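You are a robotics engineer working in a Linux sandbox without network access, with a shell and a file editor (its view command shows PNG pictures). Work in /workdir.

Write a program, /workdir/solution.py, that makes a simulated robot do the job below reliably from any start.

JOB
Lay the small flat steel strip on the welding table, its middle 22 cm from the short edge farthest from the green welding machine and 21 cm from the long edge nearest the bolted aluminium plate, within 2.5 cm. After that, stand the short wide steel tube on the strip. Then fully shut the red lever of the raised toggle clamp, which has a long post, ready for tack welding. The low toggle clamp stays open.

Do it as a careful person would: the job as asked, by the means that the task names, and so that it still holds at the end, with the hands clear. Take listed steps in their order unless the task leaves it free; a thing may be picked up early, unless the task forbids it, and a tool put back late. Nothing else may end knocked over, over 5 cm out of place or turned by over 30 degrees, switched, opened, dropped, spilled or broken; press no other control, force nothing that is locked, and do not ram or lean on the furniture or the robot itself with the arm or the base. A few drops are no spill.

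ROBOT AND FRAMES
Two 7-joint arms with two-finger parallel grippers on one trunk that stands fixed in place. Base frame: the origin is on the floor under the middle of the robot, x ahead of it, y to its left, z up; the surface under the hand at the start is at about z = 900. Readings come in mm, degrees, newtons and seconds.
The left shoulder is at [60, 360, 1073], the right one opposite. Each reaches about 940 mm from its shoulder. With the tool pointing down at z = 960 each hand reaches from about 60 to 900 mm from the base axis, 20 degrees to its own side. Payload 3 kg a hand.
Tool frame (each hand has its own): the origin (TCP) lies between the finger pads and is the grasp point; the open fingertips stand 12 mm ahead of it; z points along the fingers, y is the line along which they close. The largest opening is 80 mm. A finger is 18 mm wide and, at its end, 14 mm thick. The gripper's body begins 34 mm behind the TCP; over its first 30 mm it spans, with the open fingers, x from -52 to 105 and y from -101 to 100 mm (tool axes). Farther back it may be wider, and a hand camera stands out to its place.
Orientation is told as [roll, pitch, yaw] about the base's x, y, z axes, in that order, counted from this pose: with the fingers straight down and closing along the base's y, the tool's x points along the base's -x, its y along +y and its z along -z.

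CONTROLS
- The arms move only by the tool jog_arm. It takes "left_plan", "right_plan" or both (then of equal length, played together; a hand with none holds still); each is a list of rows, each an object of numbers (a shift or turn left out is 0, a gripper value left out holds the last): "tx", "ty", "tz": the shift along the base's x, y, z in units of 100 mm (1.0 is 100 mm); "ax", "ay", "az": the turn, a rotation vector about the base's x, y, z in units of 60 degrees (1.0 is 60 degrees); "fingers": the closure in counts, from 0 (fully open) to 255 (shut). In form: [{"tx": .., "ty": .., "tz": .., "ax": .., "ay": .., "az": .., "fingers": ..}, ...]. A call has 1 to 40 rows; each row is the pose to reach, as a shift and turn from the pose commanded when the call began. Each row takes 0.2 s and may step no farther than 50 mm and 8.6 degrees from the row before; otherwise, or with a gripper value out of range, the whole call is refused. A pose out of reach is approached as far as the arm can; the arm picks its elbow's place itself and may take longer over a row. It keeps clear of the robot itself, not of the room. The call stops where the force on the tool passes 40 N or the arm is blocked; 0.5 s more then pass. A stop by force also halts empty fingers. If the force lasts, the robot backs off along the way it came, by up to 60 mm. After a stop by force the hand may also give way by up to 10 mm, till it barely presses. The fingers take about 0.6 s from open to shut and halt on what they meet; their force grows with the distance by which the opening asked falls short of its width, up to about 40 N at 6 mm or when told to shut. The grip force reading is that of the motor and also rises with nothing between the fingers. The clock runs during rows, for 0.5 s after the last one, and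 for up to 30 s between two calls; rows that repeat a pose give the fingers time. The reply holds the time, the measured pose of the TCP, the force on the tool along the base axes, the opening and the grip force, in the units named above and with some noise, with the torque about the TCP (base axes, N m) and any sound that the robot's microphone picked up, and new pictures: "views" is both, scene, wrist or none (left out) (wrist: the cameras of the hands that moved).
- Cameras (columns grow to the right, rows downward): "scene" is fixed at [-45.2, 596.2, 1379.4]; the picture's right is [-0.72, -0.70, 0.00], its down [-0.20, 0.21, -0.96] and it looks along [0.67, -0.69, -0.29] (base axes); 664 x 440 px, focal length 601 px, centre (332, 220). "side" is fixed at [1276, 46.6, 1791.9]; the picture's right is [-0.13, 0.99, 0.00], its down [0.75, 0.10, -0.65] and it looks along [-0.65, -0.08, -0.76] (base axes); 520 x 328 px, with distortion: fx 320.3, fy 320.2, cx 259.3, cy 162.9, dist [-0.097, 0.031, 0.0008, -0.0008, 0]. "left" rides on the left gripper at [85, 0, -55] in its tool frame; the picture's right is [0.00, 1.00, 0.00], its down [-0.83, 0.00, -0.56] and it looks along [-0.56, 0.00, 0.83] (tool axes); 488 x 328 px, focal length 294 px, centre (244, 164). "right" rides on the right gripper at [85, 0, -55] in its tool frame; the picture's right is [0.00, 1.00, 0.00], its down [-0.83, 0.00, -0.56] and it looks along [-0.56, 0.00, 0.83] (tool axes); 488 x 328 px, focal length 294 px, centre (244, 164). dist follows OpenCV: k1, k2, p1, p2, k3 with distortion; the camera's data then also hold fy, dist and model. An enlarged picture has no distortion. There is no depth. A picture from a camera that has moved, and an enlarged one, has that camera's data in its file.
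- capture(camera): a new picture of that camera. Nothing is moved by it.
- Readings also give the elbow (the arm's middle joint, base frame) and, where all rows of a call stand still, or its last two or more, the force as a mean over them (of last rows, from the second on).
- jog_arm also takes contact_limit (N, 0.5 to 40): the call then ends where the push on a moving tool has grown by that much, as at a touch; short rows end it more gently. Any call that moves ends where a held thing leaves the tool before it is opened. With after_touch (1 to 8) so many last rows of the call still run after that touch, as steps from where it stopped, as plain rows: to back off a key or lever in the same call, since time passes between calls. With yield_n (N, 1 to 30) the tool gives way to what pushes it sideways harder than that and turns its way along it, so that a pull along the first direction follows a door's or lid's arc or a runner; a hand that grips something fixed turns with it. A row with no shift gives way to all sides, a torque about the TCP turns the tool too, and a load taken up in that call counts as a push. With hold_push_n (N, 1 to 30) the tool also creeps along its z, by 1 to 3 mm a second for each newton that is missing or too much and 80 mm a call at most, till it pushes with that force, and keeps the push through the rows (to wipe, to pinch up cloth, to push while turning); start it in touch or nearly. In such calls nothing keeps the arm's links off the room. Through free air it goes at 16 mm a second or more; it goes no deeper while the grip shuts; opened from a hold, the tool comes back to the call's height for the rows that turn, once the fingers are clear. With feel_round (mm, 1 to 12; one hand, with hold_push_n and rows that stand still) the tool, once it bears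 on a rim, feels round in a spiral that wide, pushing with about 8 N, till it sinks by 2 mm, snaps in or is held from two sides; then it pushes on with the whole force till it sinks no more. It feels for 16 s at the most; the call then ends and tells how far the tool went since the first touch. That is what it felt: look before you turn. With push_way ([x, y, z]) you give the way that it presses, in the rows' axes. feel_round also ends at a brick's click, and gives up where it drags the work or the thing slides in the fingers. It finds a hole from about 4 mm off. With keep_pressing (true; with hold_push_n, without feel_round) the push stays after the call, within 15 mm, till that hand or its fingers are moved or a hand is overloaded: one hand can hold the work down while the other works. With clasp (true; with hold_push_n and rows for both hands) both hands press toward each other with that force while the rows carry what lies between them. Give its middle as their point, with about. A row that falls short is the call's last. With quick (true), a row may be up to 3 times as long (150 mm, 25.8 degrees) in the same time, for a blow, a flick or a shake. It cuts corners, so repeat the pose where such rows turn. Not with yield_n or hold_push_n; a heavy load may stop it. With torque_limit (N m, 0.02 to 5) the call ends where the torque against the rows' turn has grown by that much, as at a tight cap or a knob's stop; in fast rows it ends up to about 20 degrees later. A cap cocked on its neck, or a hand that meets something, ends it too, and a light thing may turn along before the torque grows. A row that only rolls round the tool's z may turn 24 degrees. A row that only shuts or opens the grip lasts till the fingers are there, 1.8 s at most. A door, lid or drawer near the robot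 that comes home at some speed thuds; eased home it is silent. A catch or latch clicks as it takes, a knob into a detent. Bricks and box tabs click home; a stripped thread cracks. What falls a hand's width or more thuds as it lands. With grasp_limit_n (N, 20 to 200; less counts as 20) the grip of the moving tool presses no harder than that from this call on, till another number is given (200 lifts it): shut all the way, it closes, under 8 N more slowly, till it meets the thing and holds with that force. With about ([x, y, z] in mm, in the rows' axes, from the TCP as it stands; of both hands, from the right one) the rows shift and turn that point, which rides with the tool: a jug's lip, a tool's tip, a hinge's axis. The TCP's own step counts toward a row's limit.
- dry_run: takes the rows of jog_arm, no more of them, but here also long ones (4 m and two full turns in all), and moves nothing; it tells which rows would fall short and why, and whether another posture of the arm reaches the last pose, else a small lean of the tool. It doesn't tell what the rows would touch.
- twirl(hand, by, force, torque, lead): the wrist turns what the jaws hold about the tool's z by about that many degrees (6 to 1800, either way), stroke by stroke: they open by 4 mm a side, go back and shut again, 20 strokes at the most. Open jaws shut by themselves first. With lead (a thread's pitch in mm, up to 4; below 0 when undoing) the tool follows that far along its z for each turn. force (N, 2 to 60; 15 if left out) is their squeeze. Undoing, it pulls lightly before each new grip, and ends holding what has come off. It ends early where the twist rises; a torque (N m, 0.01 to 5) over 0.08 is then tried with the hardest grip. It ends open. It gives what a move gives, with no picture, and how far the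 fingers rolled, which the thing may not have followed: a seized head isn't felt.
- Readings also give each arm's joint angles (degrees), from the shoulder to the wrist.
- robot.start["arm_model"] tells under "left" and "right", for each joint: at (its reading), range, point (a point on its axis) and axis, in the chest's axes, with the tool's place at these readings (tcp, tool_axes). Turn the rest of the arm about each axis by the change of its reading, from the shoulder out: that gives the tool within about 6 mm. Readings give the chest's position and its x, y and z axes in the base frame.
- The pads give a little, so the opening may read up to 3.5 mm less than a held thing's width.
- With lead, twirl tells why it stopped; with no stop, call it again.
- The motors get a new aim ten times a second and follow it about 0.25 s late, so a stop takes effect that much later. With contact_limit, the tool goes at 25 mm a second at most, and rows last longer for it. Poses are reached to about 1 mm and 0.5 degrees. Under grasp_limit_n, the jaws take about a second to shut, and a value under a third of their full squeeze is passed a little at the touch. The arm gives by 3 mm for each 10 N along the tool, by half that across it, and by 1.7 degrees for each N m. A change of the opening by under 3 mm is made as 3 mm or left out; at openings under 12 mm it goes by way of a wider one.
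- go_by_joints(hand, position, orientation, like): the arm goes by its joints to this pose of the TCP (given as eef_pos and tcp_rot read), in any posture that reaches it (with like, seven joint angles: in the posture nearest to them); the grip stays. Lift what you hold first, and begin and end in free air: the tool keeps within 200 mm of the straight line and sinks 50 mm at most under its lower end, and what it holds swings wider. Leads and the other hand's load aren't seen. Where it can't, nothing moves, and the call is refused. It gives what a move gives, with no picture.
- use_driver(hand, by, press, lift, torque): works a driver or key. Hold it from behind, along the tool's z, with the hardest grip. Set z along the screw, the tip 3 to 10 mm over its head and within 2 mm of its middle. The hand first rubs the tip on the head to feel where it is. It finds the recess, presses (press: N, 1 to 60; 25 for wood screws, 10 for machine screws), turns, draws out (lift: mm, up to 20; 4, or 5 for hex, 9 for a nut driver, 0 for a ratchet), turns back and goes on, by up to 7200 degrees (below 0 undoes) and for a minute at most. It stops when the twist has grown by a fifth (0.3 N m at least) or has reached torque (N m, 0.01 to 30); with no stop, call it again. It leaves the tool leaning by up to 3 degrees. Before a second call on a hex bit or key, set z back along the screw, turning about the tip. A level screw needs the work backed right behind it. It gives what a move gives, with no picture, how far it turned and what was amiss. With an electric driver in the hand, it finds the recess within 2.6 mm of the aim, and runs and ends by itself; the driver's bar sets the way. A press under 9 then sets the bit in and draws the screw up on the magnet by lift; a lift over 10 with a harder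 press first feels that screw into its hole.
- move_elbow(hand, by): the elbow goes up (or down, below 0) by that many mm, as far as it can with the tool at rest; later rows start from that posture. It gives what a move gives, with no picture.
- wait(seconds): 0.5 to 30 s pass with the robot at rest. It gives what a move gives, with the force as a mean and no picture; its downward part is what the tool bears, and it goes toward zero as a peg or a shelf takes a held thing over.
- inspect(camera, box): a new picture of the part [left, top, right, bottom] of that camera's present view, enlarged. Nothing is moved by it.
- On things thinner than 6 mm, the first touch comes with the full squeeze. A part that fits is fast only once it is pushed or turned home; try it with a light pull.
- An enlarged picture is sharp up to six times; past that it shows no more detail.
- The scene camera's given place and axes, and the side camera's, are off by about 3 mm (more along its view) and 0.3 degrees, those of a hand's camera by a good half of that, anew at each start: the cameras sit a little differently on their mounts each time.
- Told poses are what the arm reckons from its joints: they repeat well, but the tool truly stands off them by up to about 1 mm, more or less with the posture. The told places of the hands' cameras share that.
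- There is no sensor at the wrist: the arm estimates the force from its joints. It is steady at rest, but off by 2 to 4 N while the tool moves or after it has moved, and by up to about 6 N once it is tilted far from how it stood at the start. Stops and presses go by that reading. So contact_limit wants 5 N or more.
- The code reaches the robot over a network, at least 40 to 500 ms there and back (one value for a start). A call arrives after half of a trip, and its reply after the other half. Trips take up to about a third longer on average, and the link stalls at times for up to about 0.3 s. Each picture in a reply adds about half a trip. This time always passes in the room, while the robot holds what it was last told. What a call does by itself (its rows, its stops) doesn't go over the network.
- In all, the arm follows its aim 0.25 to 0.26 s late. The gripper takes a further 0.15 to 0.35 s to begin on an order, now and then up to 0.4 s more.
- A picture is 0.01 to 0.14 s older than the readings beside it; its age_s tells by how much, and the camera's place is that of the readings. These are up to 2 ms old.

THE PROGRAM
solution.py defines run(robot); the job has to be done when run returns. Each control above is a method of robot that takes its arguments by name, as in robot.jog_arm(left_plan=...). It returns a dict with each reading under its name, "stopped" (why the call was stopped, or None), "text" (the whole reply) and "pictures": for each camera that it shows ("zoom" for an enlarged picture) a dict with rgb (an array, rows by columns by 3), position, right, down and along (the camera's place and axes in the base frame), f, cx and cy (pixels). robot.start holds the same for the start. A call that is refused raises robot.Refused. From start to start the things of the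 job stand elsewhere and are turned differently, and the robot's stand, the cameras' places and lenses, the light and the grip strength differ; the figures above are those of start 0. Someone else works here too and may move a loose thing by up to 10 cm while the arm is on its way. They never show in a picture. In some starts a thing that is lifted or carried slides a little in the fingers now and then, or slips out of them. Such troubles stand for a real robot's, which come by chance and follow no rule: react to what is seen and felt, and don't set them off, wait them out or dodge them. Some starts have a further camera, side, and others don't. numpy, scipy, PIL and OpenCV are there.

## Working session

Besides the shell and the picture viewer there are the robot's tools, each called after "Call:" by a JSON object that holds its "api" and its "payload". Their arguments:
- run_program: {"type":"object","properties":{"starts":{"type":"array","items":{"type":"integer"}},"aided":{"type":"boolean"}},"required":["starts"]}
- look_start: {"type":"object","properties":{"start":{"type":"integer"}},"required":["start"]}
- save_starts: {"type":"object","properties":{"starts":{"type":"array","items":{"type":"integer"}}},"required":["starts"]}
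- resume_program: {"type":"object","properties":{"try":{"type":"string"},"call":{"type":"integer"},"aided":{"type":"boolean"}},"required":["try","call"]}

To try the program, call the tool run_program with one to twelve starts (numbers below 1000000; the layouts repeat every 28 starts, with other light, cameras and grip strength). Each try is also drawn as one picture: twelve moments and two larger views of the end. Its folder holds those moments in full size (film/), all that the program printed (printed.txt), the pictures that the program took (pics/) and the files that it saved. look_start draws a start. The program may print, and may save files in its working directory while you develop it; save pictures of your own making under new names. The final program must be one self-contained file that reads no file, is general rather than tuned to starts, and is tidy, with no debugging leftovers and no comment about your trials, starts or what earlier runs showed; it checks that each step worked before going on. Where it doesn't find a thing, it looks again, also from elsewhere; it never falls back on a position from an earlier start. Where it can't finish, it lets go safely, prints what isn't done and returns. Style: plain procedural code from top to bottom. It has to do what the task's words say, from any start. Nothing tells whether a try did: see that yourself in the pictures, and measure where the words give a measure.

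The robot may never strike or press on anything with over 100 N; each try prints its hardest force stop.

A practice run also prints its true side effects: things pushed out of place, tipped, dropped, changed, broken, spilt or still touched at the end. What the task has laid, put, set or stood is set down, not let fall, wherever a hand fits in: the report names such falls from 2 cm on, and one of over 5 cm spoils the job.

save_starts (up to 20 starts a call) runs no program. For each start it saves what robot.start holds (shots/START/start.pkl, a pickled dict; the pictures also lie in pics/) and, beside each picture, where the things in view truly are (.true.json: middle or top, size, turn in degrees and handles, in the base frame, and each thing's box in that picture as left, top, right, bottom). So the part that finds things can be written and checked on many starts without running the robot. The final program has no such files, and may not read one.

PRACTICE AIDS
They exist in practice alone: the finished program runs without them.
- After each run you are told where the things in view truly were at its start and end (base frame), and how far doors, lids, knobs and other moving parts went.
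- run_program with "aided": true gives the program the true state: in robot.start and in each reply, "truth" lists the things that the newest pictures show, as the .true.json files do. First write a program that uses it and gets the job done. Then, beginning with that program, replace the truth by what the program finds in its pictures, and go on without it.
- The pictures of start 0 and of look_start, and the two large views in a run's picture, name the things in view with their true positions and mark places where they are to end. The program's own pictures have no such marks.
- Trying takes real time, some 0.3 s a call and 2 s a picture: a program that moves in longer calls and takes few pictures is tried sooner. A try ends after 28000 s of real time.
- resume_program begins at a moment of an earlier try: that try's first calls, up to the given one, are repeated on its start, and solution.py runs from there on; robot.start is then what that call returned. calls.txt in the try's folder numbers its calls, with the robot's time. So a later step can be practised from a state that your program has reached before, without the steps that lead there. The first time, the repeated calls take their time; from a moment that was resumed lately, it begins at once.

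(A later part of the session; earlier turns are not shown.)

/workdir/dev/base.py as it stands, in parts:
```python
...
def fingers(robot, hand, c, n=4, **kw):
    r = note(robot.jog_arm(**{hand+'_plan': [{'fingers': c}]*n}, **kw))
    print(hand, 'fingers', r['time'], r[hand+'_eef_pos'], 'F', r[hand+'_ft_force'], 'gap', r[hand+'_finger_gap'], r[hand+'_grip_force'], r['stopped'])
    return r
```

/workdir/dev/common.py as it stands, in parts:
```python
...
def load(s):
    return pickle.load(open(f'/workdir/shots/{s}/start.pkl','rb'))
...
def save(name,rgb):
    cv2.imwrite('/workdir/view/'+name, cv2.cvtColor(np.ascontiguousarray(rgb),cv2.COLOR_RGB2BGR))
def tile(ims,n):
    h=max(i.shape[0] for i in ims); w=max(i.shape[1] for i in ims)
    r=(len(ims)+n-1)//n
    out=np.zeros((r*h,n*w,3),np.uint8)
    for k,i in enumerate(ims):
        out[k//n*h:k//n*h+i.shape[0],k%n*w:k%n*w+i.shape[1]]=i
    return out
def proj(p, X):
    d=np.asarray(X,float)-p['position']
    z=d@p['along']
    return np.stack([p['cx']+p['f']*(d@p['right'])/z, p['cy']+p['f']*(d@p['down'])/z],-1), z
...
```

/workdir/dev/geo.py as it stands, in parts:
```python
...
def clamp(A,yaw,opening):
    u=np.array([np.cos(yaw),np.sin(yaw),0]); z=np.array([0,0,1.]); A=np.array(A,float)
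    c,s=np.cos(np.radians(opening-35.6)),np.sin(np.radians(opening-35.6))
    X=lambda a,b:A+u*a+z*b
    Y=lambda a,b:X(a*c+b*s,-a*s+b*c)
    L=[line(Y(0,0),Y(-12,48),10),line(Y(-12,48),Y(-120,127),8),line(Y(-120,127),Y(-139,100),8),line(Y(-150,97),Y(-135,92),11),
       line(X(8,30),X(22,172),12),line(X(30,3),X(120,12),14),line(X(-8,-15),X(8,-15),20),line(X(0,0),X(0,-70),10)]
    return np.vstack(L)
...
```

```bash
cd /workdir && ls . dev runs view | head -120 && cat dev/common.py dev/base.py
```

```text
.:
dev
pics
runs
shots
solution.py
start0
view

dev:
base.py
common.py
e1.py
e2.py
e3.py
e4.py
e5.py
geo.py
ikt.py
kin.py
ov.py

runs:
003_start0
004_start0
005_start1
006_start4
007_start4
008_start35
008_start43
008_start49
009_start15
009_start17
009_start18
009_start21
009_start24
009_start25
009_start4
009_start5
009_start7
009_start9

view:
a.png
b.png
s0.png
scene0.png
scene1.png
side0.png
side1.png
import pickle, json, glob, os, numpy as np, cv2
def load(s):
    return pickle.load(open(f'/workdir/shots/{s}/start.pkl','rb'))
def truth(s):
    d={}
    for f in glob.glob(f'/workdir/shots/{s}/pics/*.true.json'):
        for t in json.load(open(f))['things']:
            d[t['name']]=t
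    return d
def save(name,rgb):
    cv2.imwrite('/workdir/view/'+name, cv2.cvtColor(np.ascontiguousarray(rgb),cv2.COLOR_RGB2BGR))
def tile(ims,n):
    h=max(i.shape[0] for i in ims); w=max(i.shape[1] for i in ims)
    r=(len(ims)+n-1)//n
    out=np.zeros((r*h,n*w,3),np.uint8)
    for k,i in enumerate(ims):
        out[k//n*h:k//n*h+i.shape[0],k%n*w:k%n*w+i.shape[1]]=i
    return out
def proj(p, X):
    d=np.asarray(X,float)-p['position']
    z=d@p['along']
    return np.stack([p['cx']+p['f']*(d@p['right'])/z, p['cy']+p['f']*(d@p['down'])/z],-1), z
def rect(p, O, U, V, ur, vr, res=0.5, grid=20, flipv=True):
    us=np.arange(ur[0],ur[1],res); vs=np.arange(vr[0],vr[1],res)
    if flipv: vs=vs[::-1]
    X=np.array(O,float)+us[None,:,None]*np.array(U,float)+vs[:,None,None]*np.array(V,float)
    uv,z=proj(p,X)
    im=cv2.remap(p['rgb'],(uv[...,0]-.5).astype('f4'),(uv[...,1]-.5).astype('f4'),cv2.INTER_CUBIC)
    if grid:
        ov=im.copy()
        for i,u in enumerate(us):
            if abs(u%grid)<1e-6: cv2.line(ov,(i,0),(i,len(vs)),(0,255,255),1); cv2.putText(im,str(int(u)),(i-10,10),0,.35,(0,255,0));cv2.putText(ov,str(int(u)),(i-10,10),0,.35,(0,255,0))
        for i,v in enumerate(vs):
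            if abs(v%grid)<1e-6: cv2.line(ov,(0,i),(len(us),i),(0,255,255),1); cv2.putText(im,str(int(v)),(0,i+3),0,.35,(0,255,0));cv2.putText(ov,str(int(v)),(0,i+3),0,.35,(0,255,0))
        im=cv2.addWeighted(im,.7,ov,.3,0)
    return im
import numpy as np, cv2, pickle
from scipy.spatial.transform import Rotation as Rot
R0 = np.diag([-1.0, 1.0, -1.0])
S = {}
def note(r):
    S['last'] = r
    return r
def pose(hand):
    r = S['last']
    return np.array(r[hand+'_eef_pos'], float), Rot.from_euler('xyz', r[hand+'_tcp_rot'], degrees=True).as_matrix() @ R0
def rpy(R):
    return Rot.from_matrix(R @ R0).as_euler('xyz', degrees=True)
def ori(r, p, y):
    return Rot.from_euler('xyz', [r, p, y], degrees=True).as_matrix() @ R0
def rows_to(p0, Ra, ways, step=40, turn=7.5, fingers=None):
    rows = []; p, R = p0, Ra
    for p1, R1 in ways:
        p1 = np.array(p1, float)
        rv = Rot.from_matrix(R1 @ R.T).as_rotvec()
        n = int(max(1, np.ceil(np.linalg.norm(p1-p)/step), np.ceil(np.degrees(np.linalg.norm(rv))/turn)))
        for k in range(1, n+1):
            pk = p + (p1-p)*k/n; Rk = Rot.from_rotvec(rv*k/n).as_matrix() @ R
            t = (pk-p0)/100; a = Rot.from_matrix(Rk @ Ra.T).as_rotvec(degrees=True)/60
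            row = dict(zip(('tx','ty','tz','ax','ay','az'), map(float, (*t, *a))))
            if fingers is not None: row['fingers'] = fingers
            rows.append(row)
        p, R = p1, R1
    return rows
def move(robot, hand, ways, step=40, turn=7.5, fingers=None, **kw):
    p0, Ra = pose(hand)
    r = note(robot.jog_arm(**{hand+'_plan': rows_to(p0, Ra, ways, step, turn, fingers)}, **kw))
    print(hand, r['time'], r[hand+'_eef_pos'], r[hand+'_tcp_rot'], 'F', r[hand+'_ft_force'], 'gap', r[hand+'_finger_gap'], 'q', r[hand+'_joint angles'], r['stopped'])
    return r
def keep(name, obj):
    pickle.dump(obj, open(name+'.pkl', 'wb'))
def tr(r, n):
    for t in r.get('truth', []):
        if t['name'] == n: return t
def grip_ori(heading, tilt, top):
    # fingers point toward heading, tilted from the vertical; camera on the upper side if top
    return Rot.from_euler('z', heading, degrees=True).as_matrix() @ Rot.from_euler('y', -tilt, degrees=True).as_matrix() @ Rot.from_euler('z', 180 if top else 0, degrees=True).as_matrix() @ R0
def fingers(robot, hand, c, n=4, **kw):
    r = note(robot.jog_arm(**{hand+'_plan': [{'fingers': c}]*n}, **kw))
    print(hand, 'fingers', r['time'], r[hand+'_eef_pos'], 'F', r[hand+'_ft_force'], 'gap', r[hand+'_finger_gap'], r[hand+'_grip_force'], r['stopped'])
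    return r
```

```bash
cd /workdir && cat dev/geo.py dev/ikt.py dev/e5.py
```

```text
from common import *
from scipy.spatial.transform import Rotation as Rot
from scipy.spatial import cKDTree
R0 = np.diag([-1.0, 1.0, -1.0])
def grip(h,t,spin):
    h,t,spin=np.broadcast_arrays(h,t,spin)
    return Rot.from_euler('ZYZ',np.stack([h,-t,spin],-1).reshape(-1,3),degrees=True).as_matrix()@R0
def fk(m,q):
    pts=np.array(m['point'])+[0,0,1073.]; ax=np.array(m['axis']); n=len(q)
    R=np.tile(np.eye(3),(n,1,1)); t=np.zeros((n,3)); P=[];A=[]
    for i in range(7):
        P.append(R@pts[i]+t); A.append(R@ax[i])
        R=R@Rot.from_rotvec(np.radians(q[:,i,None]-m['at'][i])*ax[i]).as_matrix()
        t=P[-1]-R@pts[i]
    return np.stack(P,1),np.stack(A,1),R@(np.array(m['tcp'])+[0,0,1073.])+t,R@np.array(m['tool_axes']).T
def ik(m,q,p,R,n=30,damp=3.):
    lo,hi=np.array(m['range']).T
    for _ in range(n):
        P,A,t,T=fk(m,q)
        e=np.concatenate([p-t,200*Rot.from_matrix(R@T.transpose(0,2,1)).as_rotvec()],1)
        J=np.concatenate([np.cross(A,t[:,None]-P),200*A],2)
        dq=np.degrees(J@np.linalg.solve(J.transpose(0,2,1)@J+damp**2*np.eye(6),e[...,None]))[...,0]
        dq/=np.maximum(1,np.abs(dq).max(1,keepdims=True)/12)
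        q=np.clip(q+dq,lo,hi)
    return q,np.linalg.norm(e,axis=1)
def line(a,b,r,step=5):
    a=np.array(a,float);b=np.array(b,float);n=int(np.linalg.norm(b-a)/step)+2
    return np.c_[np.linspace(a,b,n),np.full(n,r)]
def block(lo,hi,r,step):
    ax=[np.linspace(a+r,b-r,max(1,int(np.ceil((b-a-2*r)/step))+1)) if b-a>2*r else np.array([(a+b)/2]) for a,b in zip(lo,hi)]
    g=np.stack(np.meshgrid(*ax,indexing='ij'),-1).reshape(-1,3)
    return np.c_[g,np.full(len(g),r)]
HAND=np.vstack([block((-22,-102,-62),(22,102,-34),10,12),block((-28,-102,-112),(28,102,-62),14,18),block((-52,-16,-83),(-28,16,-45),5,8),
  line((30,0,-93),(82,0,-74),8),block((76,-17,-84),(110,17,-49),10,8),line((0,0,-110),(0,0,-220),46,20),line((0,-70,-130),(0,-40,-130),26,15)])
def arm_balls(m,q,side=1):
    P,A,t,T=fk(m,q); W=P[:,5];a5=A[:,4]*side;a6=A[:,5]*side
    B=[(W+a6*d,49) for d in (0,42,84)]+[(W-a5*d+a6*e,r) for d,e,r in ((50,92,38),(100,85,33),(150,72,33),(195,40,45),(240,0,58),(300,0,58),(370,0,58))]+[(P[:,3],75)]
    C=np.concatenate([np.stack([b for b,r in B],1),t[:,None]+HAND[:,:3]@T.transpose(0,2,1)],1)
    return C,np.r_[[r for b,r in B],HAND[:,3]]
def clamp(A,yaw,opening):
    u=np.array([np.cos(yaw),np.sin(yaw),0]); z=np.array([0,0,1.]); A=np.array(A,float)
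    c,s=np.cos(np.radians(opening-35.6)),np.sin(np.radians(opening-35.6))
    X=lambda a,b:A+u*a+z*b
    Y=lambda a,b:X(a*c+b*s,-a*s+b*c)
    L=[line(Y(0,0),Y(-12,48),10),line(Y(-12,48),Y(-120,127),8),line(Y(-120,127),Y(-139,100),8),line(Y(-150,97),Y(-135,92),11),
       line(X(8,30),X(22,172),12),line(X(30,3),X(120,12),14),line(X(-8,-15),X(8,-15),20),line(X(0,0),X(0,-70),10)]
    return np.vstack(L)
def world():
    cab=[(430,130),(520,100),(620,103),(700,95),(780,75),(850,42),(920,5),(955,-10)]
    L=[clamp((563,141,977),np.radians(117),35.6),clamp((665,141,929),np.radians(118),21.5)]
    L+=[line((*a,909),(*b,909),9) for a,b in zip(cab,cab[1:])]
    L+=[block((962,-100,900),(1080,52,968),5,8),line((988,29,960),(988,29,975),15)]
    return np.vstack(L)
def clear(C,r,Wd):
    out=np.full(C.shape[:2],1e3)
    for rr in np.unique(Wd[:,3]):
        d,_=cKDTree(Wd[Wd[:,3]==rr,:3]).query(C.reshape(-1,3),distance_upper_bound=130)
        out=np.minimum(out,d.reshape(C.shape[:2])-rr-r)
    return np.minimum(out,C[...,2]-r-900)
if __name__=='__main__':
    import sys
    rng=np.random.default_rng(0)
    for s in (7,17,24,9,13,1,21):
        st=load(s); t=truth(s); off=np.array(t['welding table rear corner']['top'])-[650,-60,900]
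        Wd=world(); Wd[:,:3]+=off; T=np.array(t['tube offcut']['centre'])
        for hand in ('right','left'):
          for back,z in ((0,922),(6,926),(17,928)):
            m=st['arm_model'][hand]; sh=np.array(m['point'][0]); d0=np.degrees(np.arctan2(T[1]-sh[1],T[0]-sh[0]))
            n=1500
            h=d0+rng.uniform(-60,60,n); tl=rng.uniform(15,70,n); top=rng.random(n)<.7
            sg=1 if hand=='right' else -1
            R=grip(h,tl,top*180.); p=T*[1,1,0]+[0,0,z]-back*np.c_[np.cos(np.radians(h)),np.sin(np.radians(h)),0*h]
            q=np.tile([d0*sg,50,0,70,0,20,0],(n,1))+rng.normal(0,1,(n,7))*[10,5,20,5,30,5,0]; q[:,6]=-sg*(h-d0)-180*top
            q,e=ik(m,q,p,R); ok=e<1
            if not ok.any(): print(s,hand,back,'none'); continue
            C,r=arm_balls(m,q[ok],sg if False else 1) if hand=='right' else (None,None)
            if hand=='left':
                P,A,tt,TT=fk(m,q[ok]); W=P[:,5];a5=-A[:,4];a6=-A[:,5]
                B=[(W+a6*d,49) for d in (0,42,84)]+[(W-a5*d+a6*e_,r) for d,e_,r in ((50,92,38),(100,85,33),(150,72,33),(195,40,45),(240,0,58),(300,0,58),(370,0,58))]+[(P[:,3],75)]
                C=np.concatenate([np.stack([b for b,r in B],1),tt[:,None]+(HAND[:,:3]*[1,-1,1])@TT.transpose(0,2,1)],1); r=np.r_[[r for b,r in B],HAND[:,3]]
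            c=clear(C,r,Wd); cm=c.min(1); i=cm.argmax()
            print(s,hand,back,'n',ok.sum(),'n>8:',(cm>8).sum(),'best %.0f'%cm[i],'ball',c[i].argmin(),'h %.0f t %.0f'%(h[ok][i],tl[ok][i]),top[ok][i],q[ok][i].round())
from geo import *
from scipy.spatial.transform import Slerp
np.set_printoptions(linewidth=200,suppress=True,precision=1)
def follow(m,q,ways):
    q=np.array([q],float)
    _,_,p,R=fk(m,q); p=p[0];R=R[0]
    for p1,R1 in ways:
        rv=Rot.from_matrix(R1@R.T).as_rotvec(); n=int(max(np.linalg.norm(p1-p)/20,np.degrees(np.linalg.norm(rv))/4))+1
        for k in range(1,n+1):
            q,e=ik(m,q,(p+(p1-p)*k/n)[None],(Rot.from_rotvec(rv*k/n).as_matrix()@R)[None],n=3)
        p,R=np.array(p1,float),R1
    return q[0]
if __name__=='__main__':
  for s in (35,43):
    D=pickle.load(open(f'/workdir/runs/008_start{s}/pics.pkl','rb')); P=D['pics']
    for a,b in zip(P,P[1:]):
        if a['tag'][0]!=b['tag'][0]: continue
        m=D['start']['arm_model']['left' if a['tag'][0]=='L' else 'right']
        q=follow(m,a['q'],[b['pose']]); print(b['tag'],np.array(b['q']),q-b['q'])
  m=load(1)['arm_model']['right']
  o=lambda *r:Rot.from_euler('xyz',r,degrees=True).as_matrix()@R0
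  L=[([649.2,-249.5,1149.9],[-0.1,-0.3,-171.9],[14.9,7.0,-4.6,98.0,0.7,75.3,-177.9]),([852.5,-247.5,1020.2],[-0.1,49.9,-172.2],[9.7,34.6,-1.1,98.2,5.8,-2.6,-184.6]),([925.1,-236.7,954.1],[0.1,55.3,-171.7],[8.4,55.4,0.2,74.8,3.1,-5.5,-183.2]),([975.4,-229.7,923.9],[0,55,-171.7],[8.4,74.6,-0.4,43.3,1.6,7.1,-181.4]),([875.8,-243.7,936.2],[0.1,55,-171.7],[7.5,48.5,1.8,90.9,4.5,-14.4,-185.2]),([700.1,-129.9,935.9],[0.4,55.1,-144.6],[-8.8,34.3,23.1,123.9,-25.3,-28.0,-182.4]),([700.5,-129.8,923.8],[0.3,55.1,-144.8],[-7.6,35.8,21.9,123.3,-25.0,-29.2,-182.8]),([659.0,-159.8,999.5],[0.1,54.7,-145.3],[-20.5,20.9,29.9,133.4,-37.3,-25.4,-170.1])]
  for a,b in zip(L,L[1:]):
    q=follow(m,a[2],[(np.array(b[0]),o(*b[1]))]); print(np.array(b[2]),q-b[2])
def run(robot):
    note(robot.start)
    pics=[]
    off = np.array(tr(robot.start,'welding table rear corner')['top']) - [650,-60,900]
    def look(hand, p, h, t, tag, top=False, pre=[]):
        R = grip_ori(h,t,top); p=np.array(p,float)
        sh = np.array([60, 360 if hand=='left' else -360, 1073.])
        while True:
            d = p-207*R[:,2]-sh; a = d@R[:,2]
            if np.hypot(a, np.linalg.norm(d-a*R[:,2])-88) < 695: break
            p[:2] -= 5*(p-sh)[:2]/np.linalg.norm((p-sh)[:2])
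        p0, Ra = pose(hand)
        rows = rows_to(p0, Ra, [(p0,Q) for Q in pre]+[(p, R)], 45, 8)
        r = note(robot.jog_arm(**{hand+'_plan': rows+[rows[-1]]}, views='wrist' if tag else 'none'))
        e = np.linalg.norm(pose(hand)[0]-p)
        if e > 3 or r['stopped']: print(tag, 'short', e, r['stopped'])
        if tag:
            d = dict(r['pictures'][hand]); d['tag'] = tag; d['q'] = r[hand+'_joint angles']; d['pose'] = pose(hand); pics.append(d)
    look('right', (420,-420,1300), 0, 0, None)
    look('left', (400,150,1330), 0, -20, 'L1')
    look('left', (420,290,1310), -50, -12, 'L2')
    look('left', off+(390,60,1240), 27, 5, 'L3')
    look('left', off+(500,320,1250), -63, -5, 'L4')
    look('left', off+(740,270,1230), -55, 0, 'L5')
    look('left', (380,420,1300), 0, 0, None)
    look('right', off+(450,-170,1250), 0, -15, 'R1')
    look('right', off+(780,-300,1200), 55, 0, 'R2')
    look('right', off+(620,-280,1220), 90, -5, 'R3')
    look('right', off+(660,-90,1230), 15, 35, 'R4', True)
    look('right', off+(860,0,1210), 20, 45, 'R5', True)
    look('right', off+(900,-230,1200), 5, 42, 'R6', True)
    keep('pics', dict(pics=pics, off=off, truth=robot.start['truth'], start={k:v for k,v in robot.start.items()}))
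```

```bash
cd /workdir/dev && cat > v1.py <<'E'
from common import *
import sys
s=int(sys.argv[1])
D=pickle.load(open(f'/workdir/runs/009_start{s}/pics.pkl','rb'))
ims=[]
for p in D['pics']:
    im=p['rgb'].copy(); cv2.putText(im,p['tag'],(5,20),0,.7,(0,255,0),2); ims.append(im)
ims.append(cv2.resize(D['start']['pictures']['scene']['rgb'],(488,328)))
save('a.png',tile(ims,3))
print(D['off']); print([ (t['name'],t.get('centre',t.get('top'))) for t in D['truth']])
E
python v1.py 7
```

```text
[  0. -50.   0.]
[('steel coupon', [587.0, -90.0, 903.0]), ('welding table rear corner', [650.0, -110.0, 900.0]), ('tube offcut', [907.0, 13.0, 915.0]), ('raised bench clamp lever', [556.0, 106.0, 1080.0]), ('raised bench clamp pad', [628.0, -34.0, 1074.0]), ('raised bench clamp arm', [588.0, 44.0, 1049.0]), ('low bench clamp lever', [661.0, 100.0, 1033.0]), ('black pointer cone', [497.0, -214.0, 928.0]), ('low bench clamp arm', [698.0, 30.0, 986.0]), ('raised bench clamp', [538.0, 141.0, 935.0]), ('low bench clamp pad', [741.0, -51.0, 988.0])]
```

View /workdir/view/a.png

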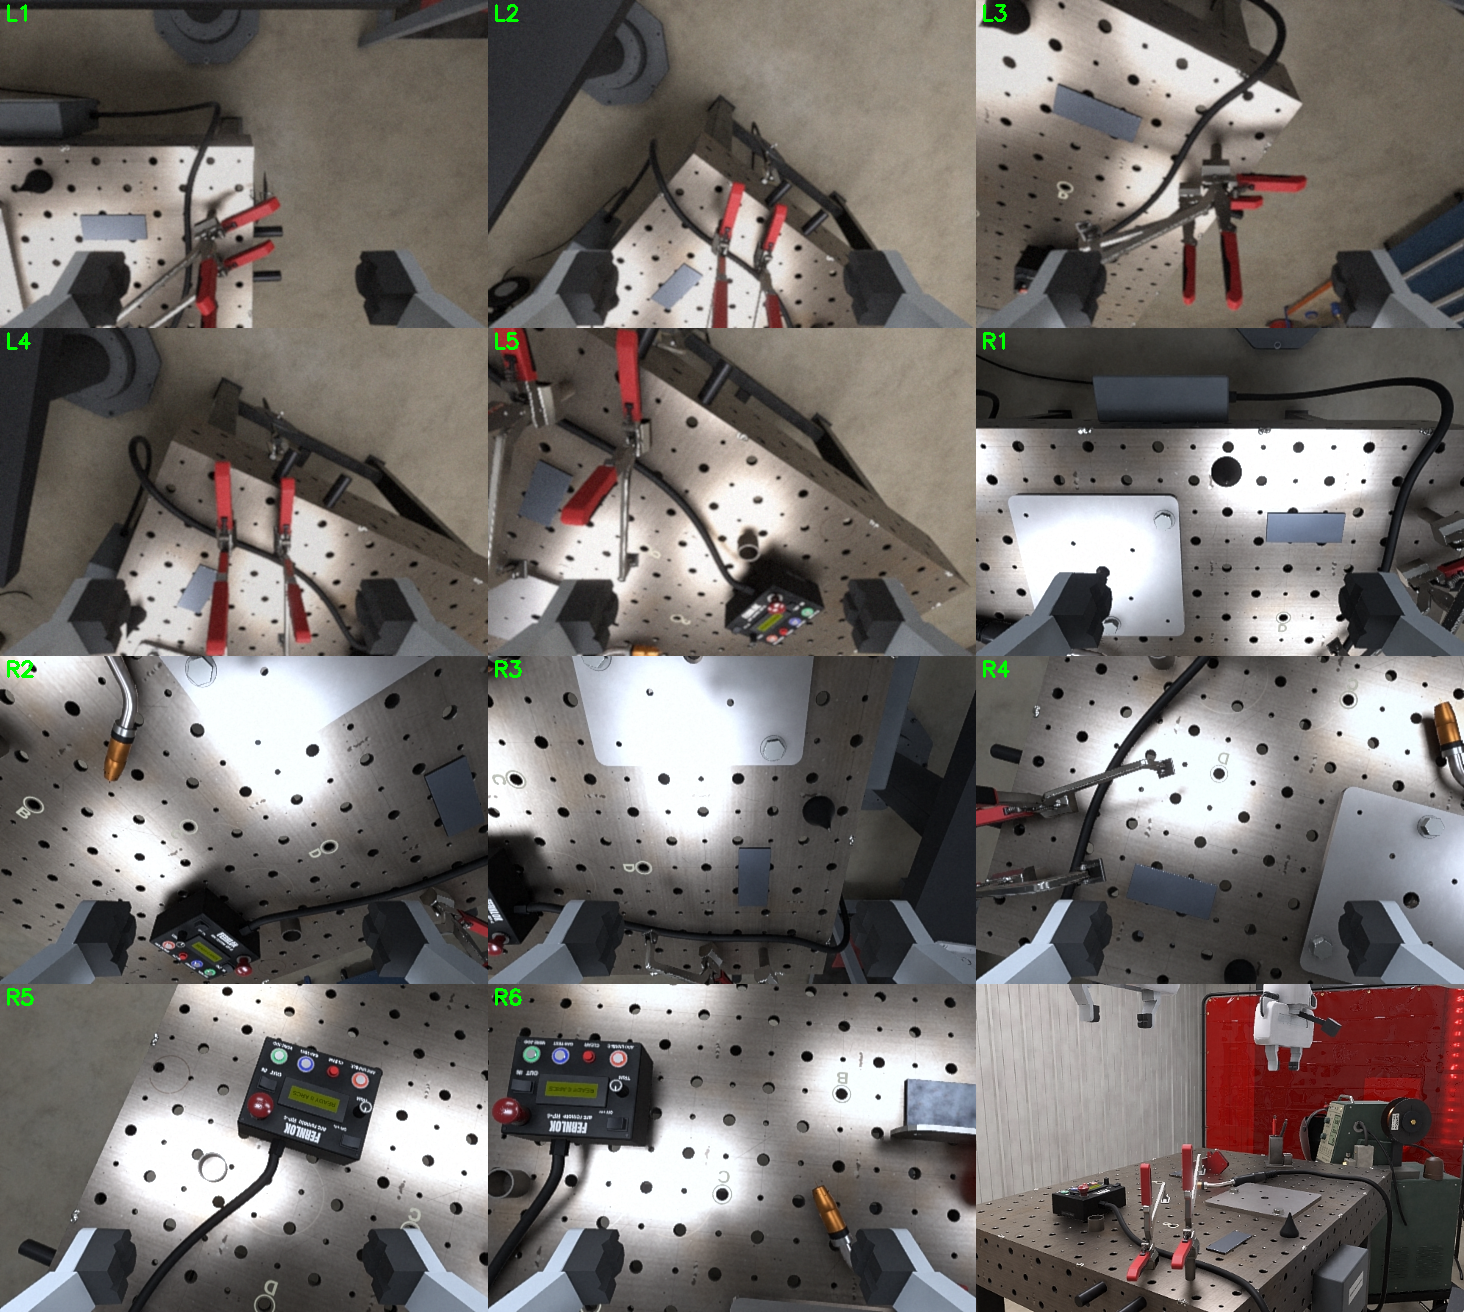

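```bash
cd /workdir/dev && cat > v2.py <<'E'
from common import *
import sys, warnings
warnings.simplefilter('ignore')
def fmask(p):
    m=np.ones(p['rgb'].shape[:2],np.uint8)
    m[240:,:145]=0; m[240:,350:]=0
    return m
def ortho(p,xs,ys,z):
    X=np.stack(np.broadcast_arrays(xs[:,None],ys[None,:],z),-1)
    uv,d=proj(p,X); uv=(uv-.5).astype('f4')
    im=cv2.remap(p['rgb'],uv[...,0],uv[...,1],cv2.INTER_LINEAR).astype('f4')
    ok=(cv2.remap(fmask(p),uv[...,0],uv[...,1],cv2.INTER_NEAREST)>0)&(d>0)
    im[~ok]=np.nan
    return im
out=[]
for s in map(int,sys.argv[1:]):
    D=pickle.load(open(f'/workdir/runs/009_start{s}/pics.pkl','rb')); off=D['off']
    xs=np.arange(1150,380,-1.5)+off[0]; ys=np.arange(280,-500,-1.5)+off[1]
    st=np.stack([ortho(p,xs,ys,900.) for p in D['pics']])
    med=np.nanmedian(st,0)
    ch=np.nanmedian(np.where(st.max(-1)<245,np.log((st[...,2]+5)/(st[...,0]+5)),np.nan),0)
    n=np.isfinite(st[...,0]).sum(0)
    out+=[np.nan_to_num(med).astype('u1'),cv2.applyColorMap(np.clip(np.nan_to_num(ch)*400+128,0,255).astype('u1'),cv2.COLORMAP_JET),cv2.applyColorMap((n*28).astype('u1'),cv2.COLORMAP_JET)[...,::-1]]
save('a.png',tile(out,3))
E
python v2.py 7 9
```

```text
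(no output)
```

View /workdir/view/a.png

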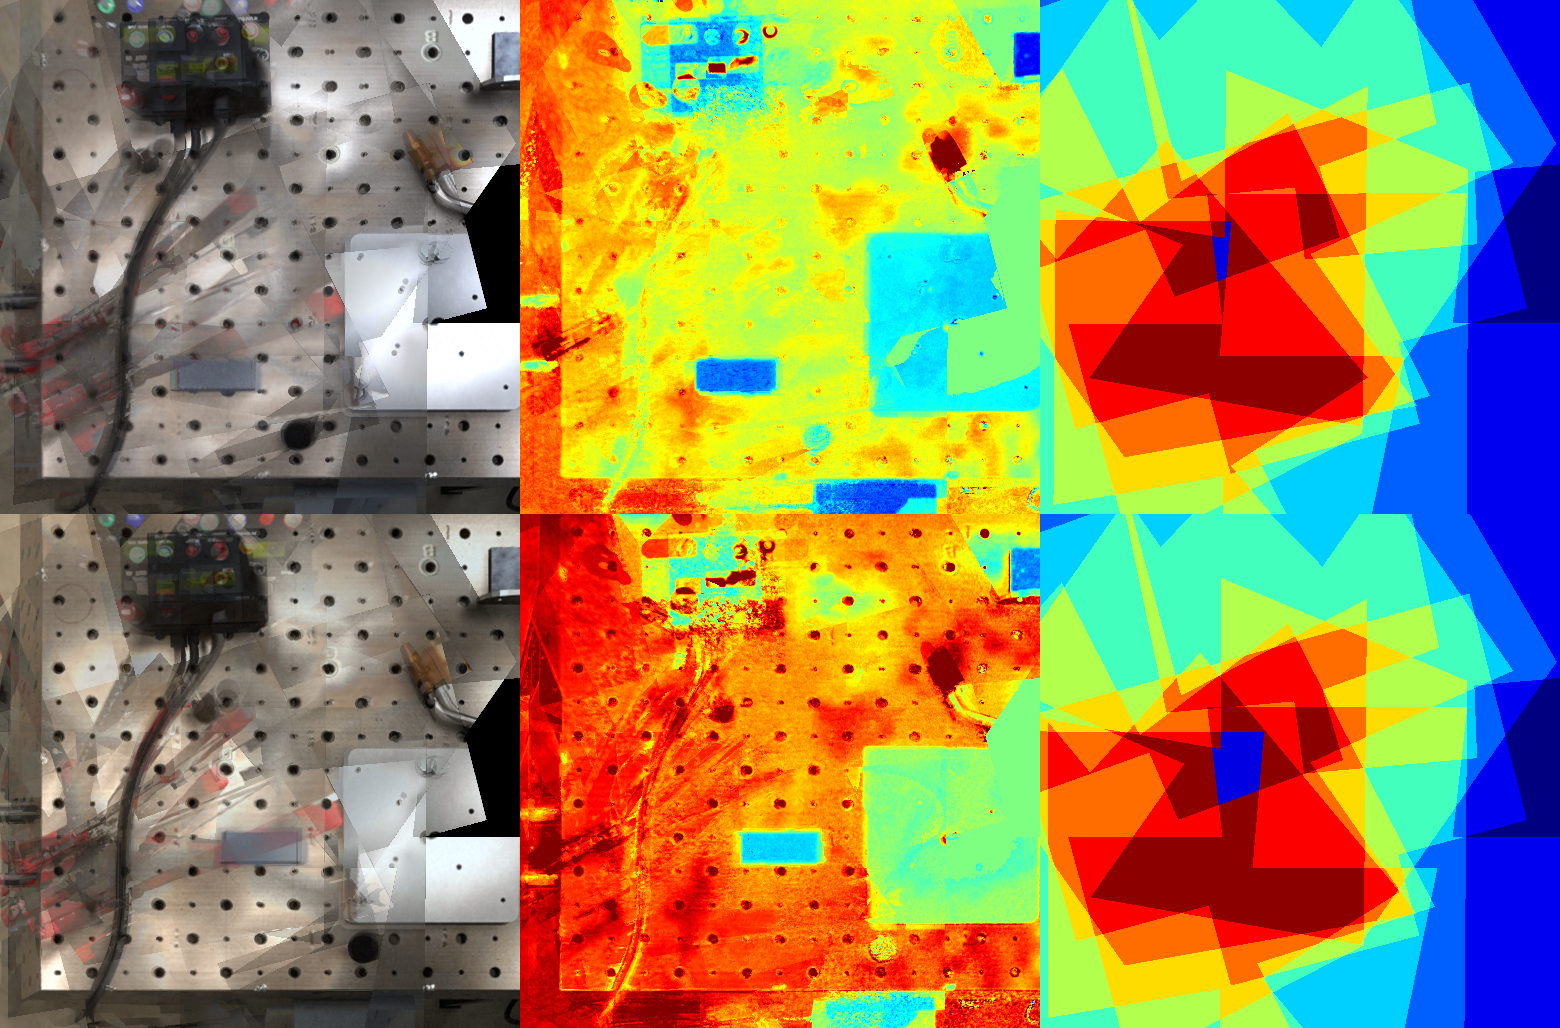

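```bash
mkdir -p /workdir/parts && cd /workdir/parts && cat > p1_head.py <<'E'
"""Lay the steel strip on the welding table, stand the tube on it and shut the raised clamp.

Lengths are in mm and angles in degrees, in the base frame. A hand's pose is (x, y, z, yaw, pitch):
the jaws always close along a level line, and a positive pitch points the fingers toward the yaw.
"""
import cv2
import numpy as np
from scipy import ndimage, optimize
from scipy.spatial.transform import Rotation

GOAL_FROM_LONG_EDGE = 210.0
GOAL_FROM_SHORT_EDGE = 220.0
HOLE_PITCH = 50.8
STRIP_LENGTH, STRIP_WIDTH, STRIP_HEIGHT = 120.0, 50.0, 6.0
TUBE_RADIUS, TUBE_BORE, TUBE_HEIGHT = 19.0, 16.0, 30.0
FINGERS_DOWN = np.diag([-1.0, 1.0, -1.0])
UP = np.array([0.0, 0.0, 1.0])


def heading(yaw):
    return np.stack(np.broadcast_arrays(np.cos(np.radians(yaw)), np.sin(np.radians(yaw)), 0.0), -1)


def bearing(vector):
    return np.degrees(np.arctan2(vector[..., 1], vector[..., 0]))


def wrap(angle, period=360.0):
    return (angle + period / 2) % period - period / 2

E
cat > p2_see.py <<'E'

# ---------------------------------------------------------------- pictures

def project(picture, points):
    """Pixel columns and rows of points, and whether the picture shows them past the fingers."""
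    axes = np.array([picture['right'], picture['down'], picture['along']], np.float32)
    local = (np.asarray(points, np.float32) - np.float32(picture['position'])) @ axes.T
    depth = np.maximum(local[..., 2], 1.0)
    column = np.float32(picture['cx'] - 0.5) + np.float32(picture['f']) * local[..., 0] / depth
    row = np.float32(picture['cy'] - 0.5) + np.float32(picture['f']) * local[..., 1] / depth
    height, width = picture['rgb'].shape[:2]
    shown = (depth > 30) & (column > 1) & (column < width - 2) & (row > 1) & (row < height - 2)
    return column, row, shown & ~behind_fingers(picture, column, row)


def behind_fingers(picture, column, row):
    across, down = (column - picture['cx']) / picture['f'], (row - picture['cy']) / picture['f']
    return (down > 0.25) & (np.abs(across) > picture.get('gap', 80.0) / 230 - 0.04) & picture.get('on_hand', True)


def sample(picture, image, points):
    """The values of an image of this picture at a grid of points, NaN where it doesn't show them."""
    column, row, shown = project(picture, points)
    values = cv2.remap(np.float32(image), column, row, cv2.INTER_LINEAR)
    values[~shown] = np.nan
    return values


def plane(origin, yaw, along, across):
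    return origin + along[:, None, None] * heading(yaw) + across[None, :, None] * heading(yaw + 90)


def brightness(picture):
    return np.log(cv2.GaussianBlur(np.float32(picture['rgb']).mean(2), (0, 0), 0.7) + 8)


def disc(radius):
    return cv2.getStructuringElement(cv2.MORPH_ELLIPSE, (2 * radius + 1,) * 2)


# ---------------------------------------------------------------- the table

def hole_rays(picture, height):
    """Directions from the camera to the small dark spots on the plane at this height."""
    origin = np.array([*picture['position'][:2], height])
    span = np.arange(-560.0, 560.0, 2.0)
    grid = plane(origin, 0.0, span, span)
    light = sample(picture, brightness(picture), grid)
    shown = cv2.erode(np.uint8(np.isfinite(light)), disc(5)) > 0
    light = np.nan_to_num(light)
    dip = cv2.GaussianBlur(cv2.morphologyEx(light, cv2.MORPH_BLACKHAT, disc(6)), (0, 0), 1.0)
    labels, count = ndimage.label((dip > 0.25) & shown)
    index = np.arange(1, count + 1)
    areas = ndimage.sum_labels(shown, labels, index)
    extents = np.array([max(r.stop - r.start, c.stop - c.start) for r, c in ndimage.find_objects(labels)])
    index = index[(areas >= 5) & (extents <= 12)]
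    centres = np.array(ndimage.center_of_mass(dip, labels, index)).reshape(-1, 2)
    return origin + np.c_[span[0] + 2 * centres, np.zeros(len(centres))] - picture['position']


def find_table(pictures, height):
    """The near left corner of the table top and the yaw of its short edge, from the grid of holes.

    The robot stands at the long edge with the plate and has the welding machine on its right.
    """
    rays = [hole_rays(picture, height) for picture in pictures]
    eyes = np.vstack([np.tile(p['position'], (len(r), 1)) for p, r in zip(pictures, rays)])
    owner = np.concatenate([np.full(len(r), k) for k, r in enumerate(rays)])
    rays = np.vstack(rays)
    if len(rays) < 30:
        return None

    def in_pitches(yaw, z):
        points = eyes + rays * ((z - eyes[:, 2]) / rays[:, 2])[:, None]
        return points @ np.array([heading(yaw), heading(yaw + 90)]).T / HOLE_PITCH

    def phases(yaw, z):
        return np.exp(2j * np.pi * in_pitches(yaw, z)).mean(0)

    trials = [(yaw, z) for yaw in np.arange(-40, 40.1, 1.0) for z in height + np.arange(-48, 49, 4.0)]
    yaw, z = max(trials, key=lambda trial: np.abs(phases(*trial)).sum())
    guess = [yaw, z, *(np.angle(phases(yaw, z)) / (2 * np.pi))]
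    fit = optimize.least_squares(lambda v: wrap(in_pitches(v[0], v[1]) - v[2:], 1.0).ravel() * HOLE_PITCH,
                                 guess, loss='cauchy', f_scale=1.5, x_scale=[0.1, 1, 0.02, 0.02])
    yaw, z, shift = fit.x[0], fit.x[1], fit.x[2:]
    on_grid = np.hypot(*fit.fun.reshape(-1, 2).T) < 4.5
    nodes = np.round(in_pitches(yaw, z) - shift).astype(int)
    steps = np.arange(-30, 31)
    grid = plane(z * UP, yaw, (steps + shift[0]) * HOLE_PITCH, (steps + shift[1]) * HOLE_PITCH)
    seen, hits = np.zeros((2, 61, 61))
    for k, picture in enumerate(pictures):
        near = np.linalg.norm(grid[..., :2] - picture['position'][:2], axis=-1) < 450
        shown = project(picture, grid)[2] & near
        found = np.zeros((61, 61), bool)
        found[tuple(np.clip(nodes[on_grid & (owner == k)] + 30, 0, 60).T)] = True
        seen += shown
        hits += shown & found
    gain = (hits - 0.25 * seen)[::-1].cumsum(0)[::-1].cumsum(1)
    i, j = np.unravel_index(gain.argmax(), gain.shape)
    if min(seen[i - 1, :j + 1].sum(), seen[i:, j + 1:j + 2].sum(), hits[i, :j + 1].sum(), hits[i:, j].sum()) < 3:
        return None
    return {'corner': grid[i, j] + HOLE_PITCH / 2 * (heading(yaw + 90) - heading(yaw)), 'yaw': yaw, 'z': z}

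E
cd ../dev && cat > tt.py <<'E'
from common import *
import time, warnings
np.set_printoptions(linewidth=200,suppress=True,precision=1)
def parts(*names):
    g={}
    for f in sorted(glob.glob('/workdir/parts/p*.py')):
        exec(compile(open(f).read(),f,'exec'),g)
    return g
SETS=[f'009_start{s}' for s in (7,9,5,15,18,24,25,21,17,4)]+[f'008_start{s}' for s in (49,35,43)]
def data(n): return pickle.load(open(f'/workdir/runs/{n}/pics.pkl','rb'))
def T(D,n):
    for t in D['truth']:
        if t['name']==n: return np.array(t.get('centre',t.get('top')),float)
E
cat > t1.py <<'E'
from tt import *
globals().update(parts())
for n in SETS:
    D=data(n); t0=time.time()
    o=[]
    for P in (D['pics'][:1],D['pics'][:2],D['pics']):
        t=find_table(P,900.)
        o.append(None if t is None else (t['corner']-D['off']-[435,220,900],round(t['yaw'],2)))
    print(n,o,round(time.time()-t0,1))
E
python t1.py
```

```text
009_start7 [(array([ 0.7, -3. ,  2. ]), np.float64(-0.0)), (array([ 0.1, -3.1,  2.1]), np.float64(0.04)), (array([ 0.3, -1.7,  3.9]), np.float64(-0.1))] 1.3
009_start9 [(array([ 3.3, -0.9, -0.4]), np.float64(-0.11)), (array([ 2.5, -1.2,  0.4]), np.float64(-0.1)), (array([1.6, 0.6, 2.1]), np.float64(-0.13))] 1.3
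009_start5 [(array([-1.1, -1.8,  0.1]), np.float64(0.25)), (array([-0.3, -1.2,  0.4]), np.float64(0.17)), (array([ 1.1, -0.7,  1. ]), np.float64(0.02))] 1.2
009_start15 [(array([ 2. ,  1.9, -1.2]), np.float64(-0.18)), (array([ 2.3,  2.1, -0.7]), np.float64(-0.24)), (array([ 0.8,  0.7, -0.3]), np.float64(0.18))] 1.3
009_start18 [(array([-0. , -4.7, -1.7]), np.float64(-0.16)), (array([-0.2, -5.1, -3.1]), np.float64(-0.01)), (array([ 0. , -2.9, -1.3]), np.float64(0.16))] 1.2
009_start24 [(array([-1.1, -0.4, -3.7]), np.float64(0.27)), (array([-0.3, -0.1, -3.6]), np.float64(0.2)), (array([-0.2,  1.2, -0.4]), np.float64(-0.0))] 1.3
009_start25 [(array([ 1.1, -1.8, -0.3]), np.float64(0.03)), (array([ 0.7, -2. , -1.1]), np.float64(0.12)), (array([ 0.8, -1.4, -1.3]), np.float64(0.08))] 1.2
009_start21 [(array([-2.2, -3.2, -1.9]), np.float64(0.17)), (array([-1.5, -3.2, -3.6]), np.float64(0.14)), (array([-0.5, -2.2, -1.4]), np.float64(0.14))] 1.2
009_start17 [(array([ 0.6, -2.5,  1.3]), np.float64(-0.04)), (array([ 0.9, -2.4, -0.1]), np.float64(0.02)), (array([ 0.8, -1.4,  1.7]), np.float64(-0.0))] 1.1
009_start4 [(array([-1.8, -2. ,  0.3]), np.float64(-0.14)), (array([-1. , -1.8,  0. ]), np.float64(-0.19)), (array([-0.6, -1.1,  0.3]), np.float64(0.15))] 1.2
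008_start49 [None, (array([ 1.7,  0.6, -2.7]), np.float64(0.04)), (array([ 1.9, -0.1, -1.8]), np.float64(-0.08))] 1.1
008_start35 [(array([-0.9, -1.5, -3.6]), np.float64(-0.01)), (array([ 0.2, -1.1, -4.7]), np.float64(-0.01)), (array([ 0.3, -0.2, -1.2]), np.float64(0.07))] 1.1
008_start43 [(array([-0.4, -3.2,  1.2]), np.float64(0.2)), (array([-0.5, -3.3, -0.4]), np.float64(0.27)), (array([ 0.1, -2.2,  0.6]), np.float64(0.19))] 1.0
```

```bash
cd /workdir/dev && cat > t2.py <<'E'
from tt import *
import sys
globals().update(parts())
out=[]
for n in sys.argv[1:]:
    D=data(n); off=D['off']; c=off+[435,220,900]
    for p in D['pics']:
        if p['tag'] not in ('L5','R2','R4','R5','R6','R3'): continue
        g=plane(c,0,np.arange(10,700,5.),np.arange(-700,-10,5.))
        L=brightness(p); v=sample(p,L,g); ref=np.nanpercentile(v,35)
        rel=np.exp(L-ref)
        im=cv2.applyColorMap(np.clip(rel*200,0,255).astype('u1')//20*20,cv2.COLORMAP_TURBO)[...,::-1].copy()
        cv2.putText(im,p['tag']+' %.0f'%np.exp(ref),(5,20),0,.7,(255,255,255),2)
        out.append(im)
bar=cv2.applyColorMap(np.tile((np.arange(488)*255/488).astype('u1')//20*20,(20,1)),cv2.COLORMAP_TURBO)[...,::-1]
out[-1][-20:]=bar
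save('a.png',tile(out,3))
E
python t2.py 009_start7 009_start24
```

```text
(no output)
```

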